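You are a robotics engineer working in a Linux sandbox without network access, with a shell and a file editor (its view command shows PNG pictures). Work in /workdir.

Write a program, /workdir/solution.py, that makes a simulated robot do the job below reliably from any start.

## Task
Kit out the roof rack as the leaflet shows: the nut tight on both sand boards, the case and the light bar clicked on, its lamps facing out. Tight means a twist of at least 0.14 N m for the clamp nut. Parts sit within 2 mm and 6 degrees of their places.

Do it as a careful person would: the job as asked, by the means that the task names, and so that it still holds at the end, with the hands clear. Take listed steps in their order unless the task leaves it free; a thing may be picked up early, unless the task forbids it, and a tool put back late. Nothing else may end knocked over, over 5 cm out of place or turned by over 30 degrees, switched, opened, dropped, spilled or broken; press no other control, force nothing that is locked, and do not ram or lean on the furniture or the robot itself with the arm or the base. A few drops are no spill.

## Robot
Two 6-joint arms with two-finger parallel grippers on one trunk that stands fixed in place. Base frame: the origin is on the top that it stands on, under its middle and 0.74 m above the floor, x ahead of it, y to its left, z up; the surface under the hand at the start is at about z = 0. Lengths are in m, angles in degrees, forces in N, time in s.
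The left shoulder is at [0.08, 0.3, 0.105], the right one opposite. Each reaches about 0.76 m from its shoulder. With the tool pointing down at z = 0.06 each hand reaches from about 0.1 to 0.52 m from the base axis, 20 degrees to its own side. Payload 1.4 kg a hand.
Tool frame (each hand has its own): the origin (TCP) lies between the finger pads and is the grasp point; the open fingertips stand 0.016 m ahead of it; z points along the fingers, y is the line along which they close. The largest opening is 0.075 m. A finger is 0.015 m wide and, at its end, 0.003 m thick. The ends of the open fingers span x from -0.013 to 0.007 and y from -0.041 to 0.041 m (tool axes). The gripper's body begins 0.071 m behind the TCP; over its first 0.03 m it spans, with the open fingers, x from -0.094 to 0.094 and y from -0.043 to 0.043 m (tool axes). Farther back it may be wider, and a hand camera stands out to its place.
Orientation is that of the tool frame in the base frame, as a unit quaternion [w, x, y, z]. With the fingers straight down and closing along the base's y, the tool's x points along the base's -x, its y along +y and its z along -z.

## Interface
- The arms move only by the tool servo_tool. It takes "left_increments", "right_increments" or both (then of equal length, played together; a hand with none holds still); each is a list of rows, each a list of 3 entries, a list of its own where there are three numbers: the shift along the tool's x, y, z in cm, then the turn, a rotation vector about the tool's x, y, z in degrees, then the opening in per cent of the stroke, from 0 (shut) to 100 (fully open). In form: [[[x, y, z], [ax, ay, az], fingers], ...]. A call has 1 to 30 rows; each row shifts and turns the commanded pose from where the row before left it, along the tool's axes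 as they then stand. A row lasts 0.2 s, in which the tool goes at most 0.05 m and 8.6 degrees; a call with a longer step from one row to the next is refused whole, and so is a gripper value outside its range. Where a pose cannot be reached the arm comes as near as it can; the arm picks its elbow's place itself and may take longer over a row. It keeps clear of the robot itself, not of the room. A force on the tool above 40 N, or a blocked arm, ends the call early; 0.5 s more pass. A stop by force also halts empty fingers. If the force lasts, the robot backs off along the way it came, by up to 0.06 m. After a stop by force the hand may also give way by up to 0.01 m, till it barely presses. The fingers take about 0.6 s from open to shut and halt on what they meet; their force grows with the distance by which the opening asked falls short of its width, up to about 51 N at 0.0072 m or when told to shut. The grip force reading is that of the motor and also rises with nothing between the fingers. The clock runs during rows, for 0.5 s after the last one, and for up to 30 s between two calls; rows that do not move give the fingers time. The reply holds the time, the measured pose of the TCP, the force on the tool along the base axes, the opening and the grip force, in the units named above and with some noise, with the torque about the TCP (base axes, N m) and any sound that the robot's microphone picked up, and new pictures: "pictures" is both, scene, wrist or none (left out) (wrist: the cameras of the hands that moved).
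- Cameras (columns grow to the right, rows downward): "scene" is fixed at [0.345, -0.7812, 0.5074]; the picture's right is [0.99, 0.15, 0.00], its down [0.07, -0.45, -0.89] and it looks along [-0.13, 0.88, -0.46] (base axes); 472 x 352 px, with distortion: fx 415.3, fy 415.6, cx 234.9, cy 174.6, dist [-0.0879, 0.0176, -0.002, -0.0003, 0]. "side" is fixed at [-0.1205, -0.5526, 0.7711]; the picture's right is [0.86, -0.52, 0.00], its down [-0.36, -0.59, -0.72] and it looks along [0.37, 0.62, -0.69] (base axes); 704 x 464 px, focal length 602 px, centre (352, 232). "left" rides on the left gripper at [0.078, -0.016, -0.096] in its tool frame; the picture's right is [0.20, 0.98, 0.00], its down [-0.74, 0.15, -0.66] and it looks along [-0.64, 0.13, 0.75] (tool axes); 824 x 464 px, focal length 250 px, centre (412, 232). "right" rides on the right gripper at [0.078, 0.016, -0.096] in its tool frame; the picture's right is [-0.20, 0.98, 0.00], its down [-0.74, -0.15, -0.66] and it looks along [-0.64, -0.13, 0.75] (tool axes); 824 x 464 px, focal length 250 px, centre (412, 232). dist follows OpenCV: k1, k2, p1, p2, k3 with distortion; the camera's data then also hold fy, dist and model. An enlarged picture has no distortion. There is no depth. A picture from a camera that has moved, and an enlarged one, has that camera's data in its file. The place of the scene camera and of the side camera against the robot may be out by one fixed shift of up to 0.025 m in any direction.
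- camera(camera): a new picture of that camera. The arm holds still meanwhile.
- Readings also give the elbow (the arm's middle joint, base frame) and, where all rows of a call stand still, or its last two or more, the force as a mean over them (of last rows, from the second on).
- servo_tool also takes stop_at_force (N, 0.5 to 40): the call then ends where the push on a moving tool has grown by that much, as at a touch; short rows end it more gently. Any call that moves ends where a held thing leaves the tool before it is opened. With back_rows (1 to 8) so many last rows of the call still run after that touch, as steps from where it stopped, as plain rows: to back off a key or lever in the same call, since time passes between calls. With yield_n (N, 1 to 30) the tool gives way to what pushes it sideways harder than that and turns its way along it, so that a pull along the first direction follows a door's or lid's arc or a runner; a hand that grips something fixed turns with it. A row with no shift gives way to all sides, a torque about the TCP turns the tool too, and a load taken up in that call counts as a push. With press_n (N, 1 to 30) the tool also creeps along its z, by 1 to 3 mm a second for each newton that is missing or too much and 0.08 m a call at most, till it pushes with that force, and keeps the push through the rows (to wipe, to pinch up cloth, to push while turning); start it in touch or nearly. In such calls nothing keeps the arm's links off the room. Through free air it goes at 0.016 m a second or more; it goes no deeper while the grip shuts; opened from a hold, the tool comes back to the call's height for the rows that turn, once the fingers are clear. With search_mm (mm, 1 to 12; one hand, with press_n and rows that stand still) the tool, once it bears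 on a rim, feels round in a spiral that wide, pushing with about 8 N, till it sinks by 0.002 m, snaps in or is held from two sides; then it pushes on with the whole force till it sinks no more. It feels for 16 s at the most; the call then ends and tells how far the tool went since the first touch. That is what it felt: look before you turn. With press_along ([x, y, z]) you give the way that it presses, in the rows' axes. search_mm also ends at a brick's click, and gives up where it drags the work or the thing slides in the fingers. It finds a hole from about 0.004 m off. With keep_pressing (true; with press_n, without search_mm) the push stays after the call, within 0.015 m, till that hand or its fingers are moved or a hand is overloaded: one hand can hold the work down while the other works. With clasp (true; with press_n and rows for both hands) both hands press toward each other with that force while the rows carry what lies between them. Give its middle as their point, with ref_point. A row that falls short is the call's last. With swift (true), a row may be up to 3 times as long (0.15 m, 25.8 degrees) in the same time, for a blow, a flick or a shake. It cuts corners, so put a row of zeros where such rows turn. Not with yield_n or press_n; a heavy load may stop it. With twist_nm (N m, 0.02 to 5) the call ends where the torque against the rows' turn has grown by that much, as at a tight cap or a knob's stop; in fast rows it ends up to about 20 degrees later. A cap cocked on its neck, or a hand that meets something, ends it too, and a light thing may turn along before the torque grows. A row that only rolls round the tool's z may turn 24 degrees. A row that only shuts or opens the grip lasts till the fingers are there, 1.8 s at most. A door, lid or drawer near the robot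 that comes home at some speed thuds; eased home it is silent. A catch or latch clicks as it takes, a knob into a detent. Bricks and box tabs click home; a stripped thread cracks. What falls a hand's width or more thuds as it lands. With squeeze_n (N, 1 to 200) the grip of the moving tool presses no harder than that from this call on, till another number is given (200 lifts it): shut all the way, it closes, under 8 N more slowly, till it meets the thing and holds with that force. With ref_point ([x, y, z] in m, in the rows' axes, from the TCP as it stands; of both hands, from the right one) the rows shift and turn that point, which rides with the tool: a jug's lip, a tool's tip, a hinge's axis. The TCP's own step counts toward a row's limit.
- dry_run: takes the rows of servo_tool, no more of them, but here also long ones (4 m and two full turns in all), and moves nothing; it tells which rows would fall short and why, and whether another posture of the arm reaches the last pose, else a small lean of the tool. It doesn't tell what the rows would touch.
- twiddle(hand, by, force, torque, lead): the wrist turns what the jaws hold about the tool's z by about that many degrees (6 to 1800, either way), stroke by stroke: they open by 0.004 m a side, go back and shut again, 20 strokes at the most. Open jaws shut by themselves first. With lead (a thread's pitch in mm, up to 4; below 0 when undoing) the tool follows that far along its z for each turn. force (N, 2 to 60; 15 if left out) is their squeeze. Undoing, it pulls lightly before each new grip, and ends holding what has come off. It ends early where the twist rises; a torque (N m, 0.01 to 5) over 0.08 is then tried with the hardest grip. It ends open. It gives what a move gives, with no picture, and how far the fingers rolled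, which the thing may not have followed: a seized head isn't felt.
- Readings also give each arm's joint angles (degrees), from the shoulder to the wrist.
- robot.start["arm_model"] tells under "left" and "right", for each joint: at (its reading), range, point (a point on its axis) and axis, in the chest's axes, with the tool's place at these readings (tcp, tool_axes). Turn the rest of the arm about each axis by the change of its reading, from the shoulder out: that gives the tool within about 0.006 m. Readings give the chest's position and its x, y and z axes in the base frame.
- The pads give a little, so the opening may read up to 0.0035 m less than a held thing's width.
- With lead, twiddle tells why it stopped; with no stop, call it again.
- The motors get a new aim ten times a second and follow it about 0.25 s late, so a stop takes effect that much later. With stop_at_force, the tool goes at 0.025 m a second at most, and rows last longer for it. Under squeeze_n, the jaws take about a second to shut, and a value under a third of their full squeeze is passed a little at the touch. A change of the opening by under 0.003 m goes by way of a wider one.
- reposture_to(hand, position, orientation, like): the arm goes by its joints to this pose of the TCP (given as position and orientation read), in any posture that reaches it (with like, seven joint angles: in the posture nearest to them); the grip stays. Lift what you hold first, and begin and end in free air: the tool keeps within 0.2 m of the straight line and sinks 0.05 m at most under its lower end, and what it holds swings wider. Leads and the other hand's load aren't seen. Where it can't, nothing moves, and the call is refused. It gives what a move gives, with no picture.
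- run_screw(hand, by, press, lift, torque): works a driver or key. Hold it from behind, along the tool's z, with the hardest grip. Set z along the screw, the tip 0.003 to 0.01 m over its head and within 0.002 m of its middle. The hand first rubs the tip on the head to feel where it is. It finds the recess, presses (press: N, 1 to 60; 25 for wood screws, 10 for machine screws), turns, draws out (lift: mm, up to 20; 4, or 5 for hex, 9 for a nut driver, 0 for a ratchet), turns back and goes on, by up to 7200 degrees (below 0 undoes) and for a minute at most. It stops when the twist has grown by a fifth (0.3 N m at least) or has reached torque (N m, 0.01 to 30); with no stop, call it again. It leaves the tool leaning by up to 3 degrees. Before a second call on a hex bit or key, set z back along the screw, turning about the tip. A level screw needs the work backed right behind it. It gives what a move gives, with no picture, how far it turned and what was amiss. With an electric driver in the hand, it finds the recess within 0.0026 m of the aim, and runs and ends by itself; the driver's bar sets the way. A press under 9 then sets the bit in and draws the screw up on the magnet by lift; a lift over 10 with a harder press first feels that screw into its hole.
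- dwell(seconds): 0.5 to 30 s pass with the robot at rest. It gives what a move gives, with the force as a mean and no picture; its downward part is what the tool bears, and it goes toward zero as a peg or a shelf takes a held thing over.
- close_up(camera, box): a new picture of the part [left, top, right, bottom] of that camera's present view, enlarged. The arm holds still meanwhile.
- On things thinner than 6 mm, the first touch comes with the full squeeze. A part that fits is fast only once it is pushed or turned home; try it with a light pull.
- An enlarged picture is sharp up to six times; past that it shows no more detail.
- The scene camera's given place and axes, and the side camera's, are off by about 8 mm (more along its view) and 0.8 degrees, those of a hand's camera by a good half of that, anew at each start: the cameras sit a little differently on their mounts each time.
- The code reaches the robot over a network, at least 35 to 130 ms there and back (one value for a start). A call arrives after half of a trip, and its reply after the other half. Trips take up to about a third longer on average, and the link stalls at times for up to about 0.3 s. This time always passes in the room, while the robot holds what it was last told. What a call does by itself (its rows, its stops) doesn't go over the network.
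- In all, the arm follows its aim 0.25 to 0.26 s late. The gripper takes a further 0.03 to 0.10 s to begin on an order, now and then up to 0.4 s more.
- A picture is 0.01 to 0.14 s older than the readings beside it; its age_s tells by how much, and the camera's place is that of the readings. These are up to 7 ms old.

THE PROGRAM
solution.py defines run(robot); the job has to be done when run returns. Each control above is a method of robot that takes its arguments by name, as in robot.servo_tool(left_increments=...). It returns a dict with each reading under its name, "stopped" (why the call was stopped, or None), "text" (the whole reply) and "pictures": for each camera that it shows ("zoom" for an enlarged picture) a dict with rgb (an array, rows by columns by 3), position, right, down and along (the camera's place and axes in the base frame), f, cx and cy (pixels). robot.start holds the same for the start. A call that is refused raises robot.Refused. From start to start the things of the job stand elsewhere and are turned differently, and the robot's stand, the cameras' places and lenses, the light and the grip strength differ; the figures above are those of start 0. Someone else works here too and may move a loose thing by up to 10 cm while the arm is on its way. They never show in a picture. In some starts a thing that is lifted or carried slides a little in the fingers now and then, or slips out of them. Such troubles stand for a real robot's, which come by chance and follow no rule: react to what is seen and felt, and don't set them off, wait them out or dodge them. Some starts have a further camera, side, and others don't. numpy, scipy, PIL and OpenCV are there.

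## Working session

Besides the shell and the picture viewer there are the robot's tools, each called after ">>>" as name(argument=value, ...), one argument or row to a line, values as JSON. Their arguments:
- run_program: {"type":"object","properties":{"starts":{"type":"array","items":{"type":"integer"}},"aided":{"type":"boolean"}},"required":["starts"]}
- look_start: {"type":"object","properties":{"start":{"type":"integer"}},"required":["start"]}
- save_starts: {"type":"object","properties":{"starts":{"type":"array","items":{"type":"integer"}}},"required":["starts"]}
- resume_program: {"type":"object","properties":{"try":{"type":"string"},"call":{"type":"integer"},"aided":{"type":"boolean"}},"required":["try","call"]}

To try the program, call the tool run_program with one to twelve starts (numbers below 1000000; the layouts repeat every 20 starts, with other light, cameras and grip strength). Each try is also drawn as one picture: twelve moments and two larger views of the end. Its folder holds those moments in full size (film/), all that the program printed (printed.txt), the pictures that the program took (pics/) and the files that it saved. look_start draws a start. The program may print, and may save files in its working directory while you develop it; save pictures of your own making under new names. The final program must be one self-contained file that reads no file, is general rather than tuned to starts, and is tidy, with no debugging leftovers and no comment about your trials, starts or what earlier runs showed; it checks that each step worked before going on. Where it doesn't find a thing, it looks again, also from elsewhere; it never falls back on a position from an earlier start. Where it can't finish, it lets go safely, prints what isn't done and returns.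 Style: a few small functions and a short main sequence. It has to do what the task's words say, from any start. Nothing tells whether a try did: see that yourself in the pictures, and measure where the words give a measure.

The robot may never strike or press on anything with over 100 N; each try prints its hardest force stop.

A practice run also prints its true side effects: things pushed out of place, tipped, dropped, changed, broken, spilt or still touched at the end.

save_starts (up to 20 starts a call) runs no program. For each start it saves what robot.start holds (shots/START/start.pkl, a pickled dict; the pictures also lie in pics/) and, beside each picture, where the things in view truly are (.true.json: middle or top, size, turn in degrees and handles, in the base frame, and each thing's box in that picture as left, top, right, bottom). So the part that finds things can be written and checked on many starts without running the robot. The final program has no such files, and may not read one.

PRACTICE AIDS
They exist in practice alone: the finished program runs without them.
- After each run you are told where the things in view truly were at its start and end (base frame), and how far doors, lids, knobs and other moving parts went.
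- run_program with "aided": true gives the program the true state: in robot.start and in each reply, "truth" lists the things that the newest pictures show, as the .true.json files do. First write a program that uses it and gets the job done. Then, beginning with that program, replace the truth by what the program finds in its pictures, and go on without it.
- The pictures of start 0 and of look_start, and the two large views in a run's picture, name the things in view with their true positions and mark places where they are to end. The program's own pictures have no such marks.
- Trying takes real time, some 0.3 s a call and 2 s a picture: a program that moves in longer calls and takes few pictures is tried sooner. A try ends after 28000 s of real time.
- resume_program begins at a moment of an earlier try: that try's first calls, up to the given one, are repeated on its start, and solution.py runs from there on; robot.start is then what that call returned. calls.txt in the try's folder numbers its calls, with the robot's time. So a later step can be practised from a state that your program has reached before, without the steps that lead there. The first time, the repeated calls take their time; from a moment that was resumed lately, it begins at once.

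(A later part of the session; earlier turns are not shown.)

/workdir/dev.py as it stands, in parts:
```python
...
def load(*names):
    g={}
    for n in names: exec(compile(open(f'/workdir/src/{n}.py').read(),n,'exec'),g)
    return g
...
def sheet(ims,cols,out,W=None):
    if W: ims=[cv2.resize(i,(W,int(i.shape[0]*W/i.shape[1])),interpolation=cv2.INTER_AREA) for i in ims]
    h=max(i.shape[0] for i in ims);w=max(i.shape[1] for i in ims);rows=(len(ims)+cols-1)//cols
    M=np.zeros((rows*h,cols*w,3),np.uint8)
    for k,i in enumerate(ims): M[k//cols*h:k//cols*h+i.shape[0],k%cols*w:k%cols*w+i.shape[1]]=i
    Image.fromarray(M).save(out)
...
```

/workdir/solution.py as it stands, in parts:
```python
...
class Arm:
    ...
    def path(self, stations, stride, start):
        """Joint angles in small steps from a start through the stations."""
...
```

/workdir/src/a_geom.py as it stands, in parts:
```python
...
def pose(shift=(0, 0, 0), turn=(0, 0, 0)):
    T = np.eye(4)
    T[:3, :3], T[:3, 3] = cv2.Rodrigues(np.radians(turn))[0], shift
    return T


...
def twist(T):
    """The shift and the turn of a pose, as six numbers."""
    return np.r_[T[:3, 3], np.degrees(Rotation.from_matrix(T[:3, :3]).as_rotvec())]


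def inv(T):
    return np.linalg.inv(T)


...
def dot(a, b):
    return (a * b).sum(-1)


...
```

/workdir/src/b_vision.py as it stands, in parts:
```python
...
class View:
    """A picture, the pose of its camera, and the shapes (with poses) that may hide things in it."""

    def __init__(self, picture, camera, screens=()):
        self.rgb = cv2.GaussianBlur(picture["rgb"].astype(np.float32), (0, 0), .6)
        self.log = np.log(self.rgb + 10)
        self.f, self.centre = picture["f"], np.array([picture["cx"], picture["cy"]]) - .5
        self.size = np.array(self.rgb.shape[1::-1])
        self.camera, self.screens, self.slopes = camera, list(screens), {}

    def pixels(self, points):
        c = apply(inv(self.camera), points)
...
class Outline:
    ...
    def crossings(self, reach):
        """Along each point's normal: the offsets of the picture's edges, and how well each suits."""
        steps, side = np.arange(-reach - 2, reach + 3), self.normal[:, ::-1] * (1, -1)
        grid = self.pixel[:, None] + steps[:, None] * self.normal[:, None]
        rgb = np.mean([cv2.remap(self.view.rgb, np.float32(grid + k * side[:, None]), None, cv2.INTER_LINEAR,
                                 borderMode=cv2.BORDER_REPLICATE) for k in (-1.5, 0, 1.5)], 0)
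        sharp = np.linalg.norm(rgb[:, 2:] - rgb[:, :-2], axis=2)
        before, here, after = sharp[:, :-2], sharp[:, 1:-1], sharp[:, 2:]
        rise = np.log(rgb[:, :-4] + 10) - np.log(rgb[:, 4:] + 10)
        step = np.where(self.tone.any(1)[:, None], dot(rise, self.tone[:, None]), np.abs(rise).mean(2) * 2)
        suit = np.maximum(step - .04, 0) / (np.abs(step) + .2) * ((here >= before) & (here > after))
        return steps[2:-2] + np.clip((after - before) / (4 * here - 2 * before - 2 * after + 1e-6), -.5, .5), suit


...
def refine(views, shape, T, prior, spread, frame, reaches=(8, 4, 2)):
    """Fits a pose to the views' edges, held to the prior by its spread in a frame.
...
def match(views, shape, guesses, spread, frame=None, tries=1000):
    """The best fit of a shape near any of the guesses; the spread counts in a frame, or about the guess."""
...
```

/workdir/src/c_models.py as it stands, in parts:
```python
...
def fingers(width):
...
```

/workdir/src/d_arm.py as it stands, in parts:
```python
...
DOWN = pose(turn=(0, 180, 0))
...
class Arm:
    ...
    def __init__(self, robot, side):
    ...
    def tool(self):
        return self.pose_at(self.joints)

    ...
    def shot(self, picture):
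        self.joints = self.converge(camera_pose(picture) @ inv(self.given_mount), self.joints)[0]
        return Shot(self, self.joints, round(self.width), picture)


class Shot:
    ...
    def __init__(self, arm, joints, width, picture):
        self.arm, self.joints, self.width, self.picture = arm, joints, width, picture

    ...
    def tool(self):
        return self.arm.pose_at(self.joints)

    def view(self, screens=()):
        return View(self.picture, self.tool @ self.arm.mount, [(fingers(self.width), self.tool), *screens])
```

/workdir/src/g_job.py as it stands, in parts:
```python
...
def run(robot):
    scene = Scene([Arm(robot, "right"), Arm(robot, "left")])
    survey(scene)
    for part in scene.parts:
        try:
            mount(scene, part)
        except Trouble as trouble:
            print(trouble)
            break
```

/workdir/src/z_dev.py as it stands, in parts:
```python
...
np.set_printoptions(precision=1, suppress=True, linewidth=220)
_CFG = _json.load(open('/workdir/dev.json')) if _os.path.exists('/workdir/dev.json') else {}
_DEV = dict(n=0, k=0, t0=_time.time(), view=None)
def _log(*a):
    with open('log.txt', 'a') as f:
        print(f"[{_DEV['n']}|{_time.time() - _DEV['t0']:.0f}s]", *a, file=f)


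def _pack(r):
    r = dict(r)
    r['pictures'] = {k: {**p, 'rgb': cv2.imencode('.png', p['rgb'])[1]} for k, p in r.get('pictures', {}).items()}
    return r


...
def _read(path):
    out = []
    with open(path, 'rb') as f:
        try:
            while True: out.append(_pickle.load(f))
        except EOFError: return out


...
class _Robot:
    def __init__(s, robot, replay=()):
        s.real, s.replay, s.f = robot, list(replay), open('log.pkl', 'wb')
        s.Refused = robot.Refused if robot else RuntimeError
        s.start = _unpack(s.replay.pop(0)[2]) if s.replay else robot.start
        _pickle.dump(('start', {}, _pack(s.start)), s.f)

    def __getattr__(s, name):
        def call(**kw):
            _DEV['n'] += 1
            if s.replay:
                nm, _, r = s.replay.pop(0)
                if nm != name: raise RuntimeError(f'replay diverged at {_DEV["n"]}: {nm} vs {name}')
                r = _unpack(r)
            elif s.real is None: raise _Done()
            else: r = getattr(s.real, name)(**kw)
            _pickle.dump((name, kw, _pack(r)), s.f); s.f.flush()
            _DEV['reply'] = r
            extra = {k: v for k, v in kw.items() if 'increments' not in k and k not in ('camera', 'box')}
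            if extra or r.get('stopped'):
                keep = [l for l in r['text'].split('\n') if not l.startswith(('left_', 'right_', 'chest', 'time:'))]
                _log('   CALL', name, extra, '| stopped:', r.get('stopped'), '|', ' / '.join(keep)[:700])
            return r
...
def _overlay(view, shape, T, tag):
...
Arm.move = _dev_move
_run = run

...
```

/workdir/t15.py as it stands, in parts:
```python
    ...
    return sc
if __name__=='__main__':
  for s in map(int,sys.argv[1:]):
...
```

```bash
cd /workdir && cut -c1-420 runs/010_start40/log.txt; ls runs/010_start40
```

```text
[56|341s] SURVEY rack [285.5  36.6   0.    0.    0.   -0.8] sightings [8, 8] [array([-0.6, -0.1,  0.4,  2. , -0.3,  2.9]), array([-0.6, -0.6,  1.1,  0.5, -1.5, -2.4])] [array([515.2, 105.6,  -4. ]), array([501.6, 660.5,  -1.5])] 
     first sand board [273.4 260.7  11.8   0.1   0.6 160.9] 
     second sand board [290.3 313.6  10.2   1.1  -0.5 160.7] 
     clamp nut [120.2  50.   -0.4  -0.1   0.    0.1] 
     light bar [458.6 156.9   0.    0.4  -0.4 -79.6] 
     cargo case [ 240.  -283.1    4.3   -0.5    0.1    8.8] 
     cool box [ 319.  -198.3    0.6    0.     0.5  177.6] 
     green jerry can [ 387.4 -251.6   -0.6   -0.2   -0.1  110.2] 
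     red jerry can [443.8 -10.1  -1.    0.1   0.1 -79.5] 
     extinguisher [ 489.9 -266.6    2.4   -0.2    0.   144.1]
[59|370s]    measure share 1.00 n 159 [271.6 258.   10.6   0.6  -1.1 160.9] True
[59|370s]  = inspect True
[59|370s] PLAN first sand board [271.6 258.   10.6   0.6  -1.1 160.9] 24.2 ('left', array([  0. ,  -0. ,  16.5,   0. ,  -0. , 180. ]), array([285.5,  36.6,  34. ,   0. ,   0. ,  89.2]))
[62|377s]    measure share 1.00 n 141 [271.7 256.2  11.5   1.1  -1.1 160.5] True
[62|377s]      off [ 0.6 -0.4 -7.3 -0.2  0.6 -1.6]
[63|378s]        move 1.2 miss [ 0.5 -2.1  0.2] [ 0.2 -0.4 -0.6] dq [0.7, -0.12, 0.02, -0.22, 0.28, 0.11] F [1.1, -1.4, 1.7]
[64|380s]        move 1.2 miss [ 0.4  0.5 -0.1] [ 0.1 -0.   0. ] dq [-0.05, 0.07, -0.05, -0.01, 0.12, -0.04] F [-1.1, -1.5, 3.1]
[65|382s]    measure share 0.97 n 133 [272.1 257.4  11.8   1.3  -1.  161. ] True
[65|382s]      off [-0.1 -0.9  0.1 -0.1  0.   0.3]
[66|383s]        move 2 miss [ 1.   0.7 -0.2] [0.  0.1 0. ] dq [-0.2, 0.3, -0.23, 0.03, -0.0, -0.16] F [-0.4, -1.3, 2.0]
[68|387s]        move 3 miss [-5.4  1.4 -7.6] [0.2 1.5 0. ] dq [-0.12, 0.89, 1.25, -0.66, -0.12, -0.1] F [-1.4, -0.1, -3.0]
[69|388s]    load share 0.96 n 101 tool in part [  0.6  -0.1  15.8   1.2  -0.3 179.5] w 31.2
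[69|388s]  = pick 
[71|400s]    load share 0.96 n 101 tool in part [  0.4  -0.2  15.5   1.2  -0.4 179.5] w 31.2
[72|402s]    rack share 0.92 n 424 [-0.9  1.8  2.1  0.1  0.4 -0.3]
[72|402s]      off [ 1.1 -3.6 24.9 -1.2  0.5  0.9]
[73|405s]        move 1.2 miss [ 1.  -0.6  2.3] [ 0.1 -0.4 -0.4] dq [0.12, 0.04, -0.55, 0.4, 0.36, -0.32] F [-0.8, 0.2, -0.2]
[74|408s]        move 1.2 miss [-0.1 -0.2 -1.7] [ 0.2 -0.3  0. ] dq [0.18, 0.09, 0.3, -0.38, 0.35, 0.22] F [-3.6, 1.6, -0.3]
[75|411s]        move 1.2 miss [0.6 0.2 1. ] [-0.1  0.2 -0.3] dq [-0.18, 0.01, -0.26, 0.27, -0.25, -0.45] F [-1.5, -0.8, 1.3]
[76|414s]        move 1.2 miss [-1.1  0.9 -2.9] [0.1 0.1 0.2] dq [0.03, -0.04, 0.73, -0.52, -0.03, 0.24] F [-1.7, 1.6, -0.3]
[77|417s]        move 1.2 miss [ 0.5 -1.   2.5] [-0.2 -0.   0. ] dq [-0.02, 0.02, -0.62, 0.42, -0.09, 0.03] F [-2.0, 0.3, -0.3]
[78|419s]    load share 0.97 n 102 tool in part [  0.5  -0.2  15.6   1.1  -0.9 179.5] w 31.2
[79|421s]    rack share 0.91 n 424 [-0.6  0.7  1.7  0.2  0.3  0.1]
[79|421s]      off [-1.8  2.   3.2 -0.6  0.4 -0.4]
[80|424s]        move 1.2 miss [2.5 0.7 1.7] [-0.2 -0.1 -0.2] dq [-0.38, -0.05, -0.36, 0.21, -0.09, -0.6] F [-2.9, 1.6, 0.6]
[81|426s]        move 1.2 miss [-0.6 -0.9  0.2] [ 0.  -0.1 -0.1] dq [0.21, 0.03, -0.07, -0.01, 0.14, 0.15] F [-0.8, -1.2, 1.5]
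[82|428s]        move 1.2 miss [ 0.2 -1.   0.1] [-0.1 -0.1 -0.1] dq [0.08, 0.03, -0.07, -0.14, 0.04, 0.02] F [-0.1, 0.0, 1.8]
[83|431s]        move 1.2 miss [-0.6  0.4  0.5] [0.2 0.  0.1] dq [0.07, 0.02, -0.1, 0.26, 0.1, 0.17] F [0.1, -0.7, 1.6]
[84|434s]        move 1.2 miss [ 0.5  0.5 -0.1] [0.1 0.1 0.1] dq [-0.12, 0.14, -0.16, 0.17, -0.02, -0.02] F [-0.3, -1.1, 0.7]
[85|436s]    load share 0.97 n 102 tool in part [  0.5  -0.2  15.7   1.   -1.3 179.5] w 31.2
[86|439s]    rack share 0.93 n 416 [-0.9  0.9  1.1  0.1  0.3  0.2]
[86|439s]      off [ 0.6  1.1  0.5 -0.2  0.1  0. ]
[87|442s]        move 1.2 miss [1.  0.7 0.2] [-0.   0.1  0.1] dq [-0.21, 0.02, -0.08, 0.08, -0.05, -0.09] F [0.4, -1.1, 1.5]
[88|445s]        move 1.2 miss [ 0.4 -0.7 -0.6] [-0.2 -0.1 -0.2] dq [0.03, -0.04, 0.16, -0.33, -0.02, -0.17] F [-0.6, -0.4, 1.0]
[89|448s]        move 1.2 miss [ 0.5 -0.7  0.5] [ 0.2 -0.   0. ] dq [0.07, 0.35, -0.58, 0.4, 0.16, 0.11] F [0.3, -1.1, 2.3]
[90|451s]        move 1.2 miss [ 0.7  0.4 -2.8] [0.3 0.1 0. ] dq [-0.06, 0.36, 0.17, -0.25, 0.14, -0.02] F [0.0, -1.6, 1.2]
[91|455s]        move 1.2 miss [-0.7  0.4  2. ] [-0.   0.1 -0.1] dq [0.04, -0.22, -0.15, 0.38, -0.05, -0.08] F [-1.7, 0.9, -0.1]
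[92|457s]    load share 0.95 n 100 tool in part [  0.5  -0.3  15.8   1.1  -2.2 179.5] w 31.2
[93|460s]    rack share 0.93 n 425 [-0.6  0.9  1.3  0.1  0.3  0.2]
[93|460s]      off [ 0.   2.   2.2 -0.6  0.1 -0.1]
[94|464s]        move 1.2 miss [1.2 0.7 0.9] [-0.  -0.1  0.1] dq [-0.2, -0.01, -0.19, 0.16, 0.03, -0.13] F [-0.5, -0.2, 1.1]
[95|467s]        move 1.2 miss [-0.  -1.2 -1.4] [-0.1  0.   0.1] dq [0.07, 0.2, 0.02, -0.28, -0.08, 0.15] F [-0.6, -0.5, 0.3]
[96|471s]        move 1.2 miss [-0.5  1.4 -1.9] [0.3 0.4 0.2] dq [-0.16, 0.24, 0.14, 0.13, -0.17, -0.0] F [-1.2, 0.4, -0.5]
[97|474s]        move 1.2 miss [-0.3 -1.4  1.1] [-0.2 -0.1 -0.2] dq [0.15, 0.0, -0.28, 0.11, -0.06, -0.01] F [0.3, -0.5, 1.9]
[98|478s]        move 1.2 miss [1.1 0.2 0.6] [-0.1 -0.1 -0.1] dq [-0.11, -0.06, -0.06, -0.03, 0.05, -0.2] F [-2.7, -0.1, 2.4]
[99|480s]    load share 1.00 n 104 tool in part [  0.5  -0.4  15.8   1.   -2.3 179.5] w 31.2
[100|482s]    rack share 0.92 n 419 [-0.4  0.8  1.6  0.2  0.4  0.1]
[100|482s]      off [-0.5  0.5  0.6 -0.4  0.2 -0. ]
[101|486s]        move 1.2 miss [1.  0.1 0.9] [ 0.1 -0.1 -0. ] dq [-0.07, 0.11, -0.34, 0.25, 0.14, -0.09] F [-1.2, -0.1, 2.3]
[102|490s]        move 1.2 miss [-0.3 -0.1 -1.5] [ 0.1  0.1 -0. ] dq [0.05, 0.11, 0.2, -0.2, 0.01, 0.02] F [-0.5, -0.9, 0.1]
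[103|493s]        move 1.2 miss [ 0.7 -0.5 -0.1] [-0.1  0.1  0.1] dq [-0.09, 0.18, -0.25, 0.04, -0.09, 0.05] F [0.3, -1.9, 1.0]
[104|496s]        move 1.2 miss [ 0.5  1.5 -1.3] [ 0.1  0.2 -0.2] dq [-0.23, 0.0, 0.31, -0.11, -0.13, -0.42] F [-0.1, -0.8, 1.7]
[105|500s]        move 1.2 miss [-1.1  0.1 -0.3] [0.2 0.1 0.1] dq [0.1, 0.07, 0.0, 0.15, -0.01, 0.24] F [-2.8, 3.3, -1.5]
[106|502s]    load share 0.99 n 104 tool in part [  0.5  -0.3  15.7   1.   -1.9 179.5] w 31.2
[107|504s]    rack share 0.92 n 423 [-0.5  1.   1.7  0.2  0.3  0.2]
[107|504s]      off [0.  2.1 0.2 0.2 0.  0.1]
[108|507s]        move 1.2 miss [ 1.5 -1.   2.7] [-0.3 -0.1  0. ] dq [-0.15, 0.06, -0.75, 0.42, -0.12, -0.11] F [0.1, -1.1, 1.7]
[109|510s]        move 1.2 miss [ 0.1  0.8 -1.9] [ 0.3  0.  -0. ] dq [-0.01, 0.15, 0.26, -0.17, 0.15, -0.05] F [-3.3, 2.2, -0.5]
[110|513s]        move 1.2 miss [ 1.1  0.2 -1.3] [-0.   0.   0.2] dq [-0.19, 0.13, 0.1, -0.25, -0.04, 0.01] F [-2.9, 0.9, -0.3]
[111|516s]        move 1.2 miss [-1.2 -0.3  0.2] [ 0.4  0.1 -0.3] dq [0.25, 0.19, -0.27, 0.43, 0.13, -0.04] F [-1.4, -0.5, 1.0]
[112|518s]        move 1.2 miss [ 1.5  0.2 -0.4] [-0.2 -0.1 -0.1] dq [-0.19, -0.09, 0.19, -0.35, -0.01, -0.32] F [-2.6, 2.8, -0.6]
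[113|521s]        move 1 miss [ 0.2 -0.1  3.8] [-0.1 -0.1  0.2] dq [-0.02, -0.22, -0.56, 0.67, 0.02, 0.14] F [0.1, 0.4, 1.2]
[114|549s]    CALL servo_tool {'press_n': 10, 'press_along': [np.float64(0.02111662101586384), np.float64(0.021819214113080285), np.float64(0.999538898799021)], 'search_mm': 3} | stopped: None | left joints allow a turn about the tool's z of: [80.0, -160.0] / the left tool went since the first touch: [0.0, -0.0003, -0.0004]
[115|552s]  = seat 
[116|553s]        move 3 miss [  4.8  -4.5 -23.5] [-0.3  0.1 -0.2] dq [-0.25, 1.96, 2.49, -4.6, -0.21, -0.41] F [-3.5, 2.8, -1.9]
[117|554s]    rack share 0.90 n 354 [-0.3  1.1  1.7  0.3  0.3  0.1]
[118|556s]    measure share 1.00 n 98 [284.3  36.9  35.9   0.1  -0.2  89.9] True
[118|556s]      off [ 0.6  0.1  0.2 -0.3 -0.4  0.5]
[118|556s]  = check 
[121|567s]    measure share 0.99 n 148 [289.3 313.3  11.    0.6  -1.5 160.9] True
[121|567s]  = inspect True
[121|567s] PLAN second sand board [289.3 313.3  11.    0.6  -1.5 160.9] 22.4 ('left', array([  0. ,  -0. ,  16.5,   0. ,  -0. , 180. ]), array([285.5,  36.6,  40. ,   0. ,   0. ,  89.2]))
[124|575s]    measure share 0.99 n 140 [289.8 312.2  11.2   1.1  -1.3 160.7] True
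[124|575s]      off [-0.6 -0.1 -9.  -1.   0.3 -1.4]
[125|577s]        move 1.2 miss [0.9 1.9 0.1] [ 0.7 -0.1 -0.4] dq [0.08, 0.1, -0.11, -0.07, 0.71, -0.31] F [-0.3, -0.9, 1.4]
[126|579s]        move 1.2 miss [-0.3 -1.2 -0.2] [-0.1  0.1 -0. ] dq [0.21, 0.1, -0.04, 0.08, -0.07, 0.18] F [-3.1, -1.0, 0.3]
[127|581s]        move 1.2 miss [ 0.3 -0.1  0.4] [ 0.1 -0.1  0.1] dq [0.08, -0.05, -0.04, -0.02, 0.13, 0.16] F [1.5, -1.0, 2.2]
[128|583s]    measure share 0.97 n 133 [289.6 312.   11.5   1.5  -0.9 160.9] True
[128|583s]      off [-0.2  0.1 -0.3 -0.2 -0.1  0.1]
[129|584s]        move 2 miss [0.9 0.4 0. ] [-0. -0.  0.] dq [-0.09, 0.18, -0.2, 0.02, -0.0, -0.09] F [0.4, -1.3, 1.6]
[131|587s]        move 3 miss [-5.5  0.3 -7.2] [ 0.1  1.7 -0.1] dq [0.02, 1.06, 0.96, -0.3, 0.12, -0.07] F [-0.5, -0.6, -3.4]
[132|589s]    load share 0.98 n 103 tool in part [ -0.4  -0.1  16.8   1.8  -0.4 179.5] w 31.1
[132|589s]  = pick 
[134|601s]   ! look_at_load the second sand board is not seen in the fingers
[134|601s]   ! seat the second sand board is not seen in the fingers
[134|601s] END
calls.txt
film
film.png
log.pkl
log.txt
ov_0059_measure.jpg
ov_0062_measure.jpg
ov_0065_measure.jpg
ov_0069_load.jpg
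ov_0071_load.jpg
ov_0072_rack.jpg
ov_0078_load.jpg
ov_0079_rack.jpg
ov_0085_load.jpg
ov_0086_rack.jpg
ov_0092_load.jpg
ov_0093_rack.jpg
ov_0099_load.jpg
ov_0100_rack.jpg
ov_0106_load.jpg
ov_0107_rack.jpg
ov_0117_rack.jpg
ov_0118_measure.jpg
ov_0121_measure.jpg
ov_0124_measure.jpg
ov_0128_measure.jpg
ov_0132_load.jpg
pics
printed.txt
solution.py
```

```bash
cd /workdir && cat > lg.py <<'E'
import pickle,cv2,numpy as np,sys,glob
def read(run):
    out=[]
    with open(glob.glob(f'/workdir/runs/{run}*/log.pkl')[0],'rb') as f:
        try:
            while True: out.append(pickle.load(f))
        except EOFError: return out
def pic(e): return cv2.imdecode(list(e[2]['pictures'].values())[0]['rgb'],1)
if __name__=='__main__':
    # lg.py run cols width n n n ... : montage of overlays or raw pictures
    from dev import sheet
    L=read(sys.argv[1]);ims=[]
    for a in sys.argv[4:]:
        n=int(a.rstrip('r'));f=[] if a.endswith('r') else glob.glob(f'/workdir/runs/{sys.argv[1]}*/ov_{n:04d}_*')
        im=cv2.imread(f[-1])[...,::-1] if f else np.uint8(255*(pic(L[n])/255.)**.7)
        im=np.ascontiguousarray(im)
        if not f: cv2.putText(im,str(n),(5,22),0,.7,(255,255,0),2)
        ims.append(im)
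    sheet(ims,int(sys.argv[2]),'/workdir/pics/a.png',int(sys.argv[3]))
E
python3 lg.py 010 2 700 65 107 132 134; python3 -c "
from lg import *
L=read('010')
for n in (114,133,134): print(n,L[n][0],L[n][2]['text'][:900],'\n')
print([ (t['name'],t['centre'],t['tilt']) for t in L[134][2].get('truth',[])])"
```

```text
114 servo_tool time: 259.0
left_position: [0.2893, 0.0301, 0.0506]
left_orientation: [0.011, 0.702, 0.712, -0.001]
left_wrist_force: [-5.5, 4.1, 8.1]
left_mean force: [-1.08, -0.06, 9.84]
left_torque: [-0.24, -0.12, -0.03]
left_width: 0.0315
left_grasp_force: 50.6
left_joint angles: [53.8, 26.3, 0.0, 88.9, 63.6, 90.2, -35.3]
left_elbow: [0.1428, 0.1865, 0.3418]
right_position: [0.1936, -0.4663, 0.2007]
right_orientation: [0.14, 0.39, 0.908, -0.064]
right_wrist_force: [1.0, -0.9, 0.4]
right_mean force: [0.49, -0.43, 0.4]
right_torque: [0.0, 0.05, 0.01]
right_width: 0.0749
right_grasp_force: 0.0
right_joint angles: [-51.1, -16.6, 0.0, 100.6, 78.3, 89.0, -4.5]
right_elbow: [0.0253, -0.2564, 0.3593]
left joints allow a turn about the tool's z of: [80.0, -160.0]
the left tool went since the first touch: [0.0, -0.0003, -0.0004]
chest position: [0.0, -0.0, 0.1051]
chest axes: [[1.0, 0.0, 0.0001], [0.0, 1.0, 0 

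133 servo_tool time: 294.8
left_position: [0.2901, 0.0312, 0.1021]
left_orientation: [0.027, 0.699, 0.714, 0.004]
left_wrist_force: [1.0, -2.2, 1.0]
left_torque: [0.01, 0.07, 0.03]
left_width: 0.0311
left_grasp_force: 51.2
left_joint angles: [53.9, 23.3, 0.0, 81.3, 72.4, 90.9, -34.9]
left_elbow: [0.1323, 0.1995, 0.3479]
right_position: [0.1934, -0.4661, 0.2006]
right_orientation: [0.14, 0.39, 0.908, -0.064]
right_wrist_force: [0.2, -0.9, -0.1]
right_torque: [-0.03, 0.03, 0.01]
right_width: 0.0749
right_grasp_force: 0.1
right_joint angles: [-51.1, -16.6, 0.0, 100.7, 78.3, 88.9, -4.5]
right_elbow: [0.0253, -0.2564, 0.3593]
left joints allow a turn about the tool's z of: [80.0, -160.0]
chest position: [0.0, -0.0, 0.1051]
chest axes: [[1.0, 0.0, 0.0], [0.0, 1.0, 0.0], [0.0, 0.0, 1.0]] 

134 close_up 1.89 times; it has an f, cx and cy of its own 
Traceback (most recent call last):
  File "<string>", line 5, in <module>
    print([ (t['name'],t['centre'],t['tilt']) for t in L[134][2].get('truth',[])])
                                   ~^^^^^^^^
KeyError: 'tilt'
```

View /workdir/pics/a.png

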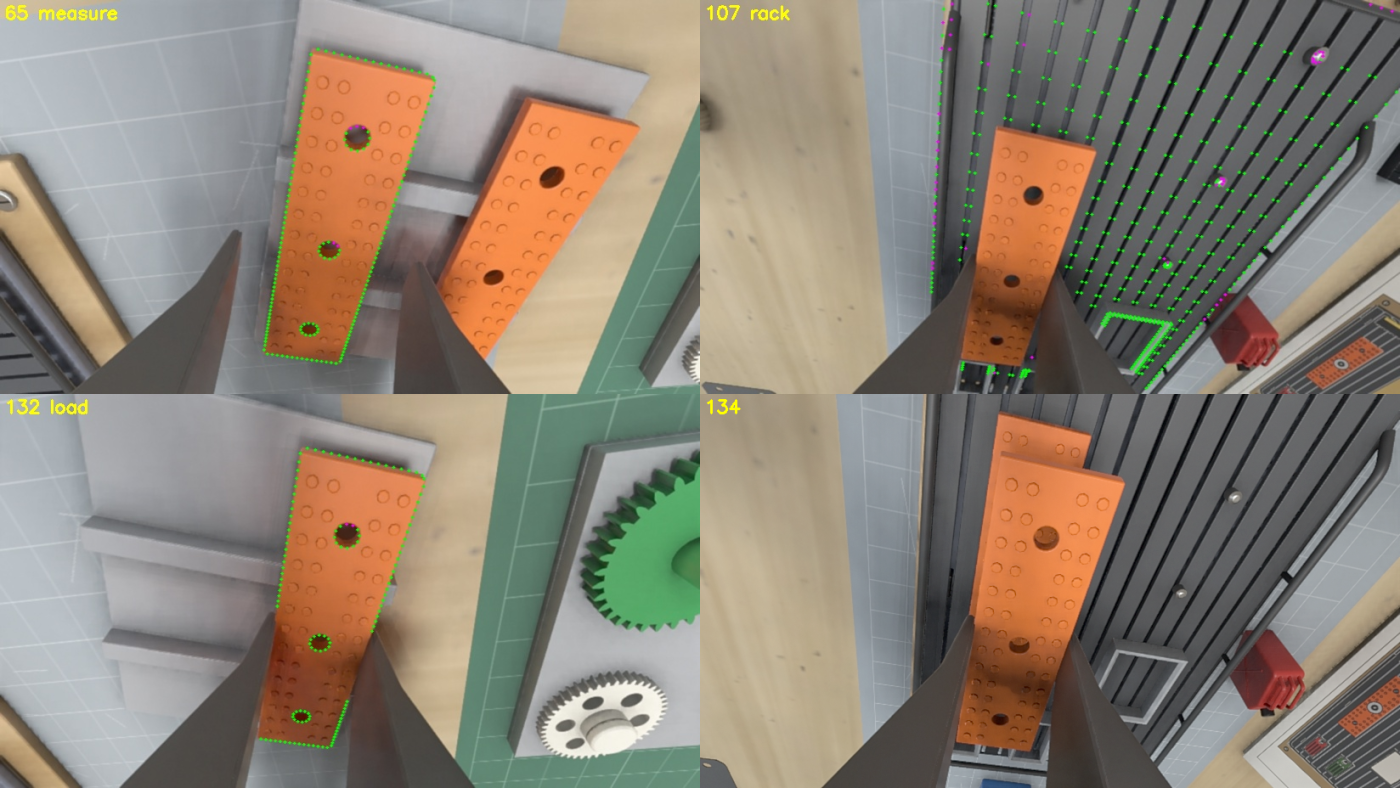

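```bash
cd /workdir && python3 -c "
from lg import *
L=read('010')
for n in (66,67,68,112,113,114,115,116,119):
    r=L[n][2];print(n,L[n][0],r['time'],r['left_position'],r['left_joint angles'],r['left_wrist_force'],r['left_width'],len(L[n][1].get('left_increments',[])))
"; sed -n '112,118p' runs/010_start40/calls.txt | cut -c1-200
python3 - <<'E'
s=open('/workdir/src/z_dev.py').read()
s=s[:s.index("_run = run")]+'''_run, _mount = run, mount


def mount(scene, part):
    state = dict(scene={k: v for k, v in vars(scene).items() if k not in ('arms', 'parts', 'sightings')},
                 sightings=[(a.side, j, T) for a, j, T in scene.sightings],
                 arms=[{k: getattr(a, k) for k in ('offsets', 'joints', 'width', 'opening', 'mount')} for a in scene.arms],
                 parts=[{k: getattr(p, k) for k in ('pose', 'done', 'mistaken')} for p in scene.parts])
    _pickle.dump(state, open(f"snap_{_DEV['n']}.pkl", 'wb'))
    _log('#### MOUNT', part.name)
    return _mount(scene, part)


def _restore(scene):
    state = _pickle.load(open(f"{_CFG['run']}/snap_{_CFG['snap']}.pkl", 'rb'))
    vars(scene).update(state['scene'])
    scene.sightings = [([a for a in scene.arms if a.side == h][0], j, T) for h, j, T in state['sightings']]
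    for o, d in zip(scene.arms + scene.parts, state['arms'] + state['parts']): vars(o).update(d)


def run(robot):
    replay = []
    if 'run' in _CFG:
        L = _read(_CFG['run'] + '/log.pkl'); first = L[0][1].get('n', 0); n = _DEV['n'] = _CFG.get('snap', 0)
        replay = L[:1] + L[1 + n - first:1 + _CFG.get('upto', n) - first]
        if n: globals()['survey'] = _restore
    try: _run(_Robot(robot, replay))
    except _Done: pass
    except Exception:
        _log(_tb.format_exc()); print(_tb.format_exc()[-600:])
    _log('END')
'''
s=s.replace("_pickle.dump(('start', {}, _pack(s.start)), s.f)","_pickle.dump(('start', {'n': _DEV['n']}, _pack(s.start)), s.f)")
s=s.replace("_CFG = _json.load(open('/workdir/dev.json')) if _os.path.exists('/workdir/dev.json') else {}","_CFG = {}")
s=s.replace("keep = [l for l in r['text'].split('\\n') if not l.startswith(('left_', 'right_', 'chest', 'time:'))]","keep = [l for l in r['text'].split('\\n') if not l.startswith(('left_', 'right_', 'chest', 'time:')) and 'joints allow' not in l]")
s=s.replace("k not in ('camera', 'box')}","k not in ('camera', 'box', 'press_along')}")
s=s.replace("if extra or r.get('stopped'):","if extra or r.get('stopped') or 'sound' in r['text']:")
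open('/workdir/src/z_dev.py','w').write(s)
s=open('/workdir/lg.py').read()
s=s.replace("        except EOFError: return out","        except EOFError: return out[:1]+[None]*out[0][1].get('n',0)+out[1:]")
open('/workdir/lg.py','w').write(s)
E
cat > build.sh <<'E'
#!/bin/bash
# build.sh [dev [run snap [upto]]]: concatenates the sources into solution.py
cd /workdir; cat src/[a-h]_*.py > solution.py
if [ "$1" = dev ]; then cat src/z_dev.py >> solution.py
  [ -n "$2" ] && echo "_CFG.update(run='$(ls -d /workdir/runs/$2* | head -1)', snap=$3, upto=${4:-$3})" >> solution.py; fi
python3 -c "import ast;ast.parse(open('/workdir/solution.py').read())"; wc -l solution.py
E
cat > replay.py <<'E'
"""replay.py run snap upto [python to run with the globals at the end]: replays a logged try offline in /tmp/replay"""
import sys,os,glob,shutil
out=os.environ.get('OUT','/tmp/replay');shutil.rmtree(out,ignore_errors=True);os.makedirs(out);os.chdir(out);g={}
for f in sorted(glob.glob('/workdir/src/*.py')): exec(compile(open(f).read(),os.path.basename(f),'exec'),g)
g['_CFG'].update(run=glob.glob(f'/workdir/runs/{sys.argv[1]}*')[0],snap=int(sys.argv[2]),upto=int(sys.argv[3]))
init=g['Scene'].__init__
def keep(s,a): init(s,a);g['scene']=s
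g['Scene'].__init__=keep
g['run'](None)
if len(sys.argv)>4: exec(open(sys.argv[4]).read(),g)
E
sed -i 's/    for part in scene.parts:\n        try:/X/' src/g_job.py; python3 - <<'E'
s=open('/workdir/src/g_job.py').read()
s=s.replace("""    for part in scene.parts:
        try:""","""    for part in [part for part in scene.parts if not part.done]:
        try:""")
open('/workdir/src/g_job.py','w').write(s)
E
time python3 replay.py 010 0 134; tail -3 /tmp/replay/log.txt; cp /tmp/replay/snap* runs/010_start40/; ls /tmp/replay/snap*
```

```text
66 servo_tool 163.5 [0.2807, 0.2553, 0.0292] [13.4, 2.8, 0.0, 124.0, 52.3, 91.5, -4.2] [-0.4, -1.3, 2.0] 0.0537 2
67 servo_tool 165.1 [0.2794, 0.2555, 0.0284] [13.5, 2.8, 0.0, 124.2, 52.3, 91.5, -4.5] [-0.9, -0.7, 1.3] 0.0312 4
68 servo_tool 165.9 [0.274, 0.257, 0.0329] [13.4, 2.7, 0.0, 123.5, 54.6, 91.5, -4.5] [-1.4, -0.1, -3.0] 0.0312 1
112 servo_tool 239.7 [0.2893, 0.0313, 0.078] [53.6, 25.2, 0.0, 84.1, 69.5, 89.7, -35.8] [-2.6, 2.8, -0.6] 0.0312 7
113 servo_tool 241.6 [0.2896, 0.0311, 0.0557] [53.6, 25.8, 0.0, 88.4, 64.5, 89.7, -35.8] [0.1, 0.4, 1.2] 0.0312 6
114 servo_tool 259.0 [0.2893, 0.0301, 0.0506] [53.8, 26.3, 0.0, 88.9, 63.6, 90.2, -35.3] [-5.5, 4.1, 8.1] 0.0315 15
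115 servo_tool 261.0 [0.2882, 0.0311, 0.0522] [53.9, 26.2, 0.0, 88.8, 64.1, 90.3, -35.3] [-1.4, 1.5, -1.5] 0.0415 4
116 servo_tool 262.3 [0.2929, 0.0267, 0.0607] [53.7, 27.1, 0.0, 85.4, 66.5, 90.0, -35.7] [-3.5, 2.8, -1.9] 0.0415 3
119 servo_tool 270.0 [0.3024, 0.313, 0.0832] [-4.9, 3.2, 0.0, 110.8, 65.5, 91.1, 14.5] [0.8, 0.0, 2.0] 0.0415 30
112 239.7 s servo_tool
113 241.6 s servo_tool
114 259.0 s servo_tool
115 261.0 s servo_tool
116 262.3 s servo_tool
117 262.4 s close_up
118 262.9 s close_up
the second sand board is not seen in the fingers
[134|185s]   ! look_at_load the second sand board is not seen in the fingers
[134|185s]   ! seat the second sand board is not seen in the fingers
[134|185s] END
/tmp/replay/snap_118.pkl
/tmp/replay/snap_56.pkl
real	3m6.079s
user	3m4.463s
sys	0m1.470s
```

```bash
cd /workdir && python3 - <<'E'
s=open('src/b_vision.py').read()
s=s.replace("""    def __init__(self, picture, camera, screens=()):""","""    def __init__(self, picture, camera, screens=(), lenient=False):""")
s=s.replace("""        self.camera, self.screens, self.slopes = camera, list(screens), {}""","""        self.camera, self.screens, self.lenient, self.slopes = camera, list(screens), lenient, {}""")
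s=s.replace("""        step = np.where(self.tone.any(1)[:, None], dot(rise, self.tone[:, None]), np.abs(rise).mean(2) * 2)
""","""        step, contrast = dot(rise, self.tone[:, None]), np.abs(rise).mean(2) * 2
        step = np.where(self.tone.any(1)[:, None], np.maximum(step, np.minimum(contrast, .13 * self.view.lenient)), contrast)
""")
s=s.replace('''"""A picture, the pose of its camera, and the shapes (with poses) that may hide things in it."""''','''"""A picture, the pose of its camera, and the shapes (with poses) that may hide things in it.

    In a lenient view an edge of the wrong tone counts too, though for less."""''')
open('src/b_vision.py','w').write(s)
s=open('src/d_arm.py').read()
s=s.replace("""    def view(self, screens=()):
        return View(self.picture, self.tool @ self.arm.mount, [(fingers(self.width), self.tool), *screens])""","""    def view(self, screens=(), lenient=False):
        return View(self.picture, self.tool @ self.arm.mount, [(fingers(self.width), self.tool), *screens], lenient)""")
open('src/d_arm.py','w').write(s)
E
cat > /tmp/x.py <<'E'
arm=scene.arms[1];part,grasp=arm.held
sh=arm.shot(_DEV['reply']['pictures']['zoom']);v=sh.view(lenient=True)
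for dx in(0,3):
  spread=np.array([3,.7,3,1.5,5,1.5]);g=sh.tool@pose((dx,0,0))@grasp
  f=refine([v],part.shape,g,g,spread,sh.tool,(3,2));print(f.share,f.support,twist(inv(f.pose)@sh.tool@DOWN))
  if not dx:_overlay(v,part.shape,f.pose,'a')
  f=match([v],part.shape,[g],spread,sh.tool);print(f.share,f.support,twist(inv(f.pose)@sh.tool@DOWN))
E
python3 replay.py 010 118 134 /tmp/x.py; ls /tmp/replay/*134*; cp /tmp/replay/ov_0134_a.jpg pics/a.jpg
```

```text
the second sand board is not seen in the fingers
0.9645945122545736 101.64610813751557 [ -0.4  -0.1  17.    1.2  -1.  179.6]
0.6205422773953176 64.60446926406952 [ -2.1  -0.8  13.9   3.8  -0.4 179. ]
0.5799851122926045 62.684625602150824 [ -3.9  -0.1  16.7   1.2  -0.6 179.6]
0.7010382834419512 73.33432575011791 [ -3.8  -1.1  12.6   3.9   0.  178.9]
/tmp/replay/ov_0134_a.jpg
```

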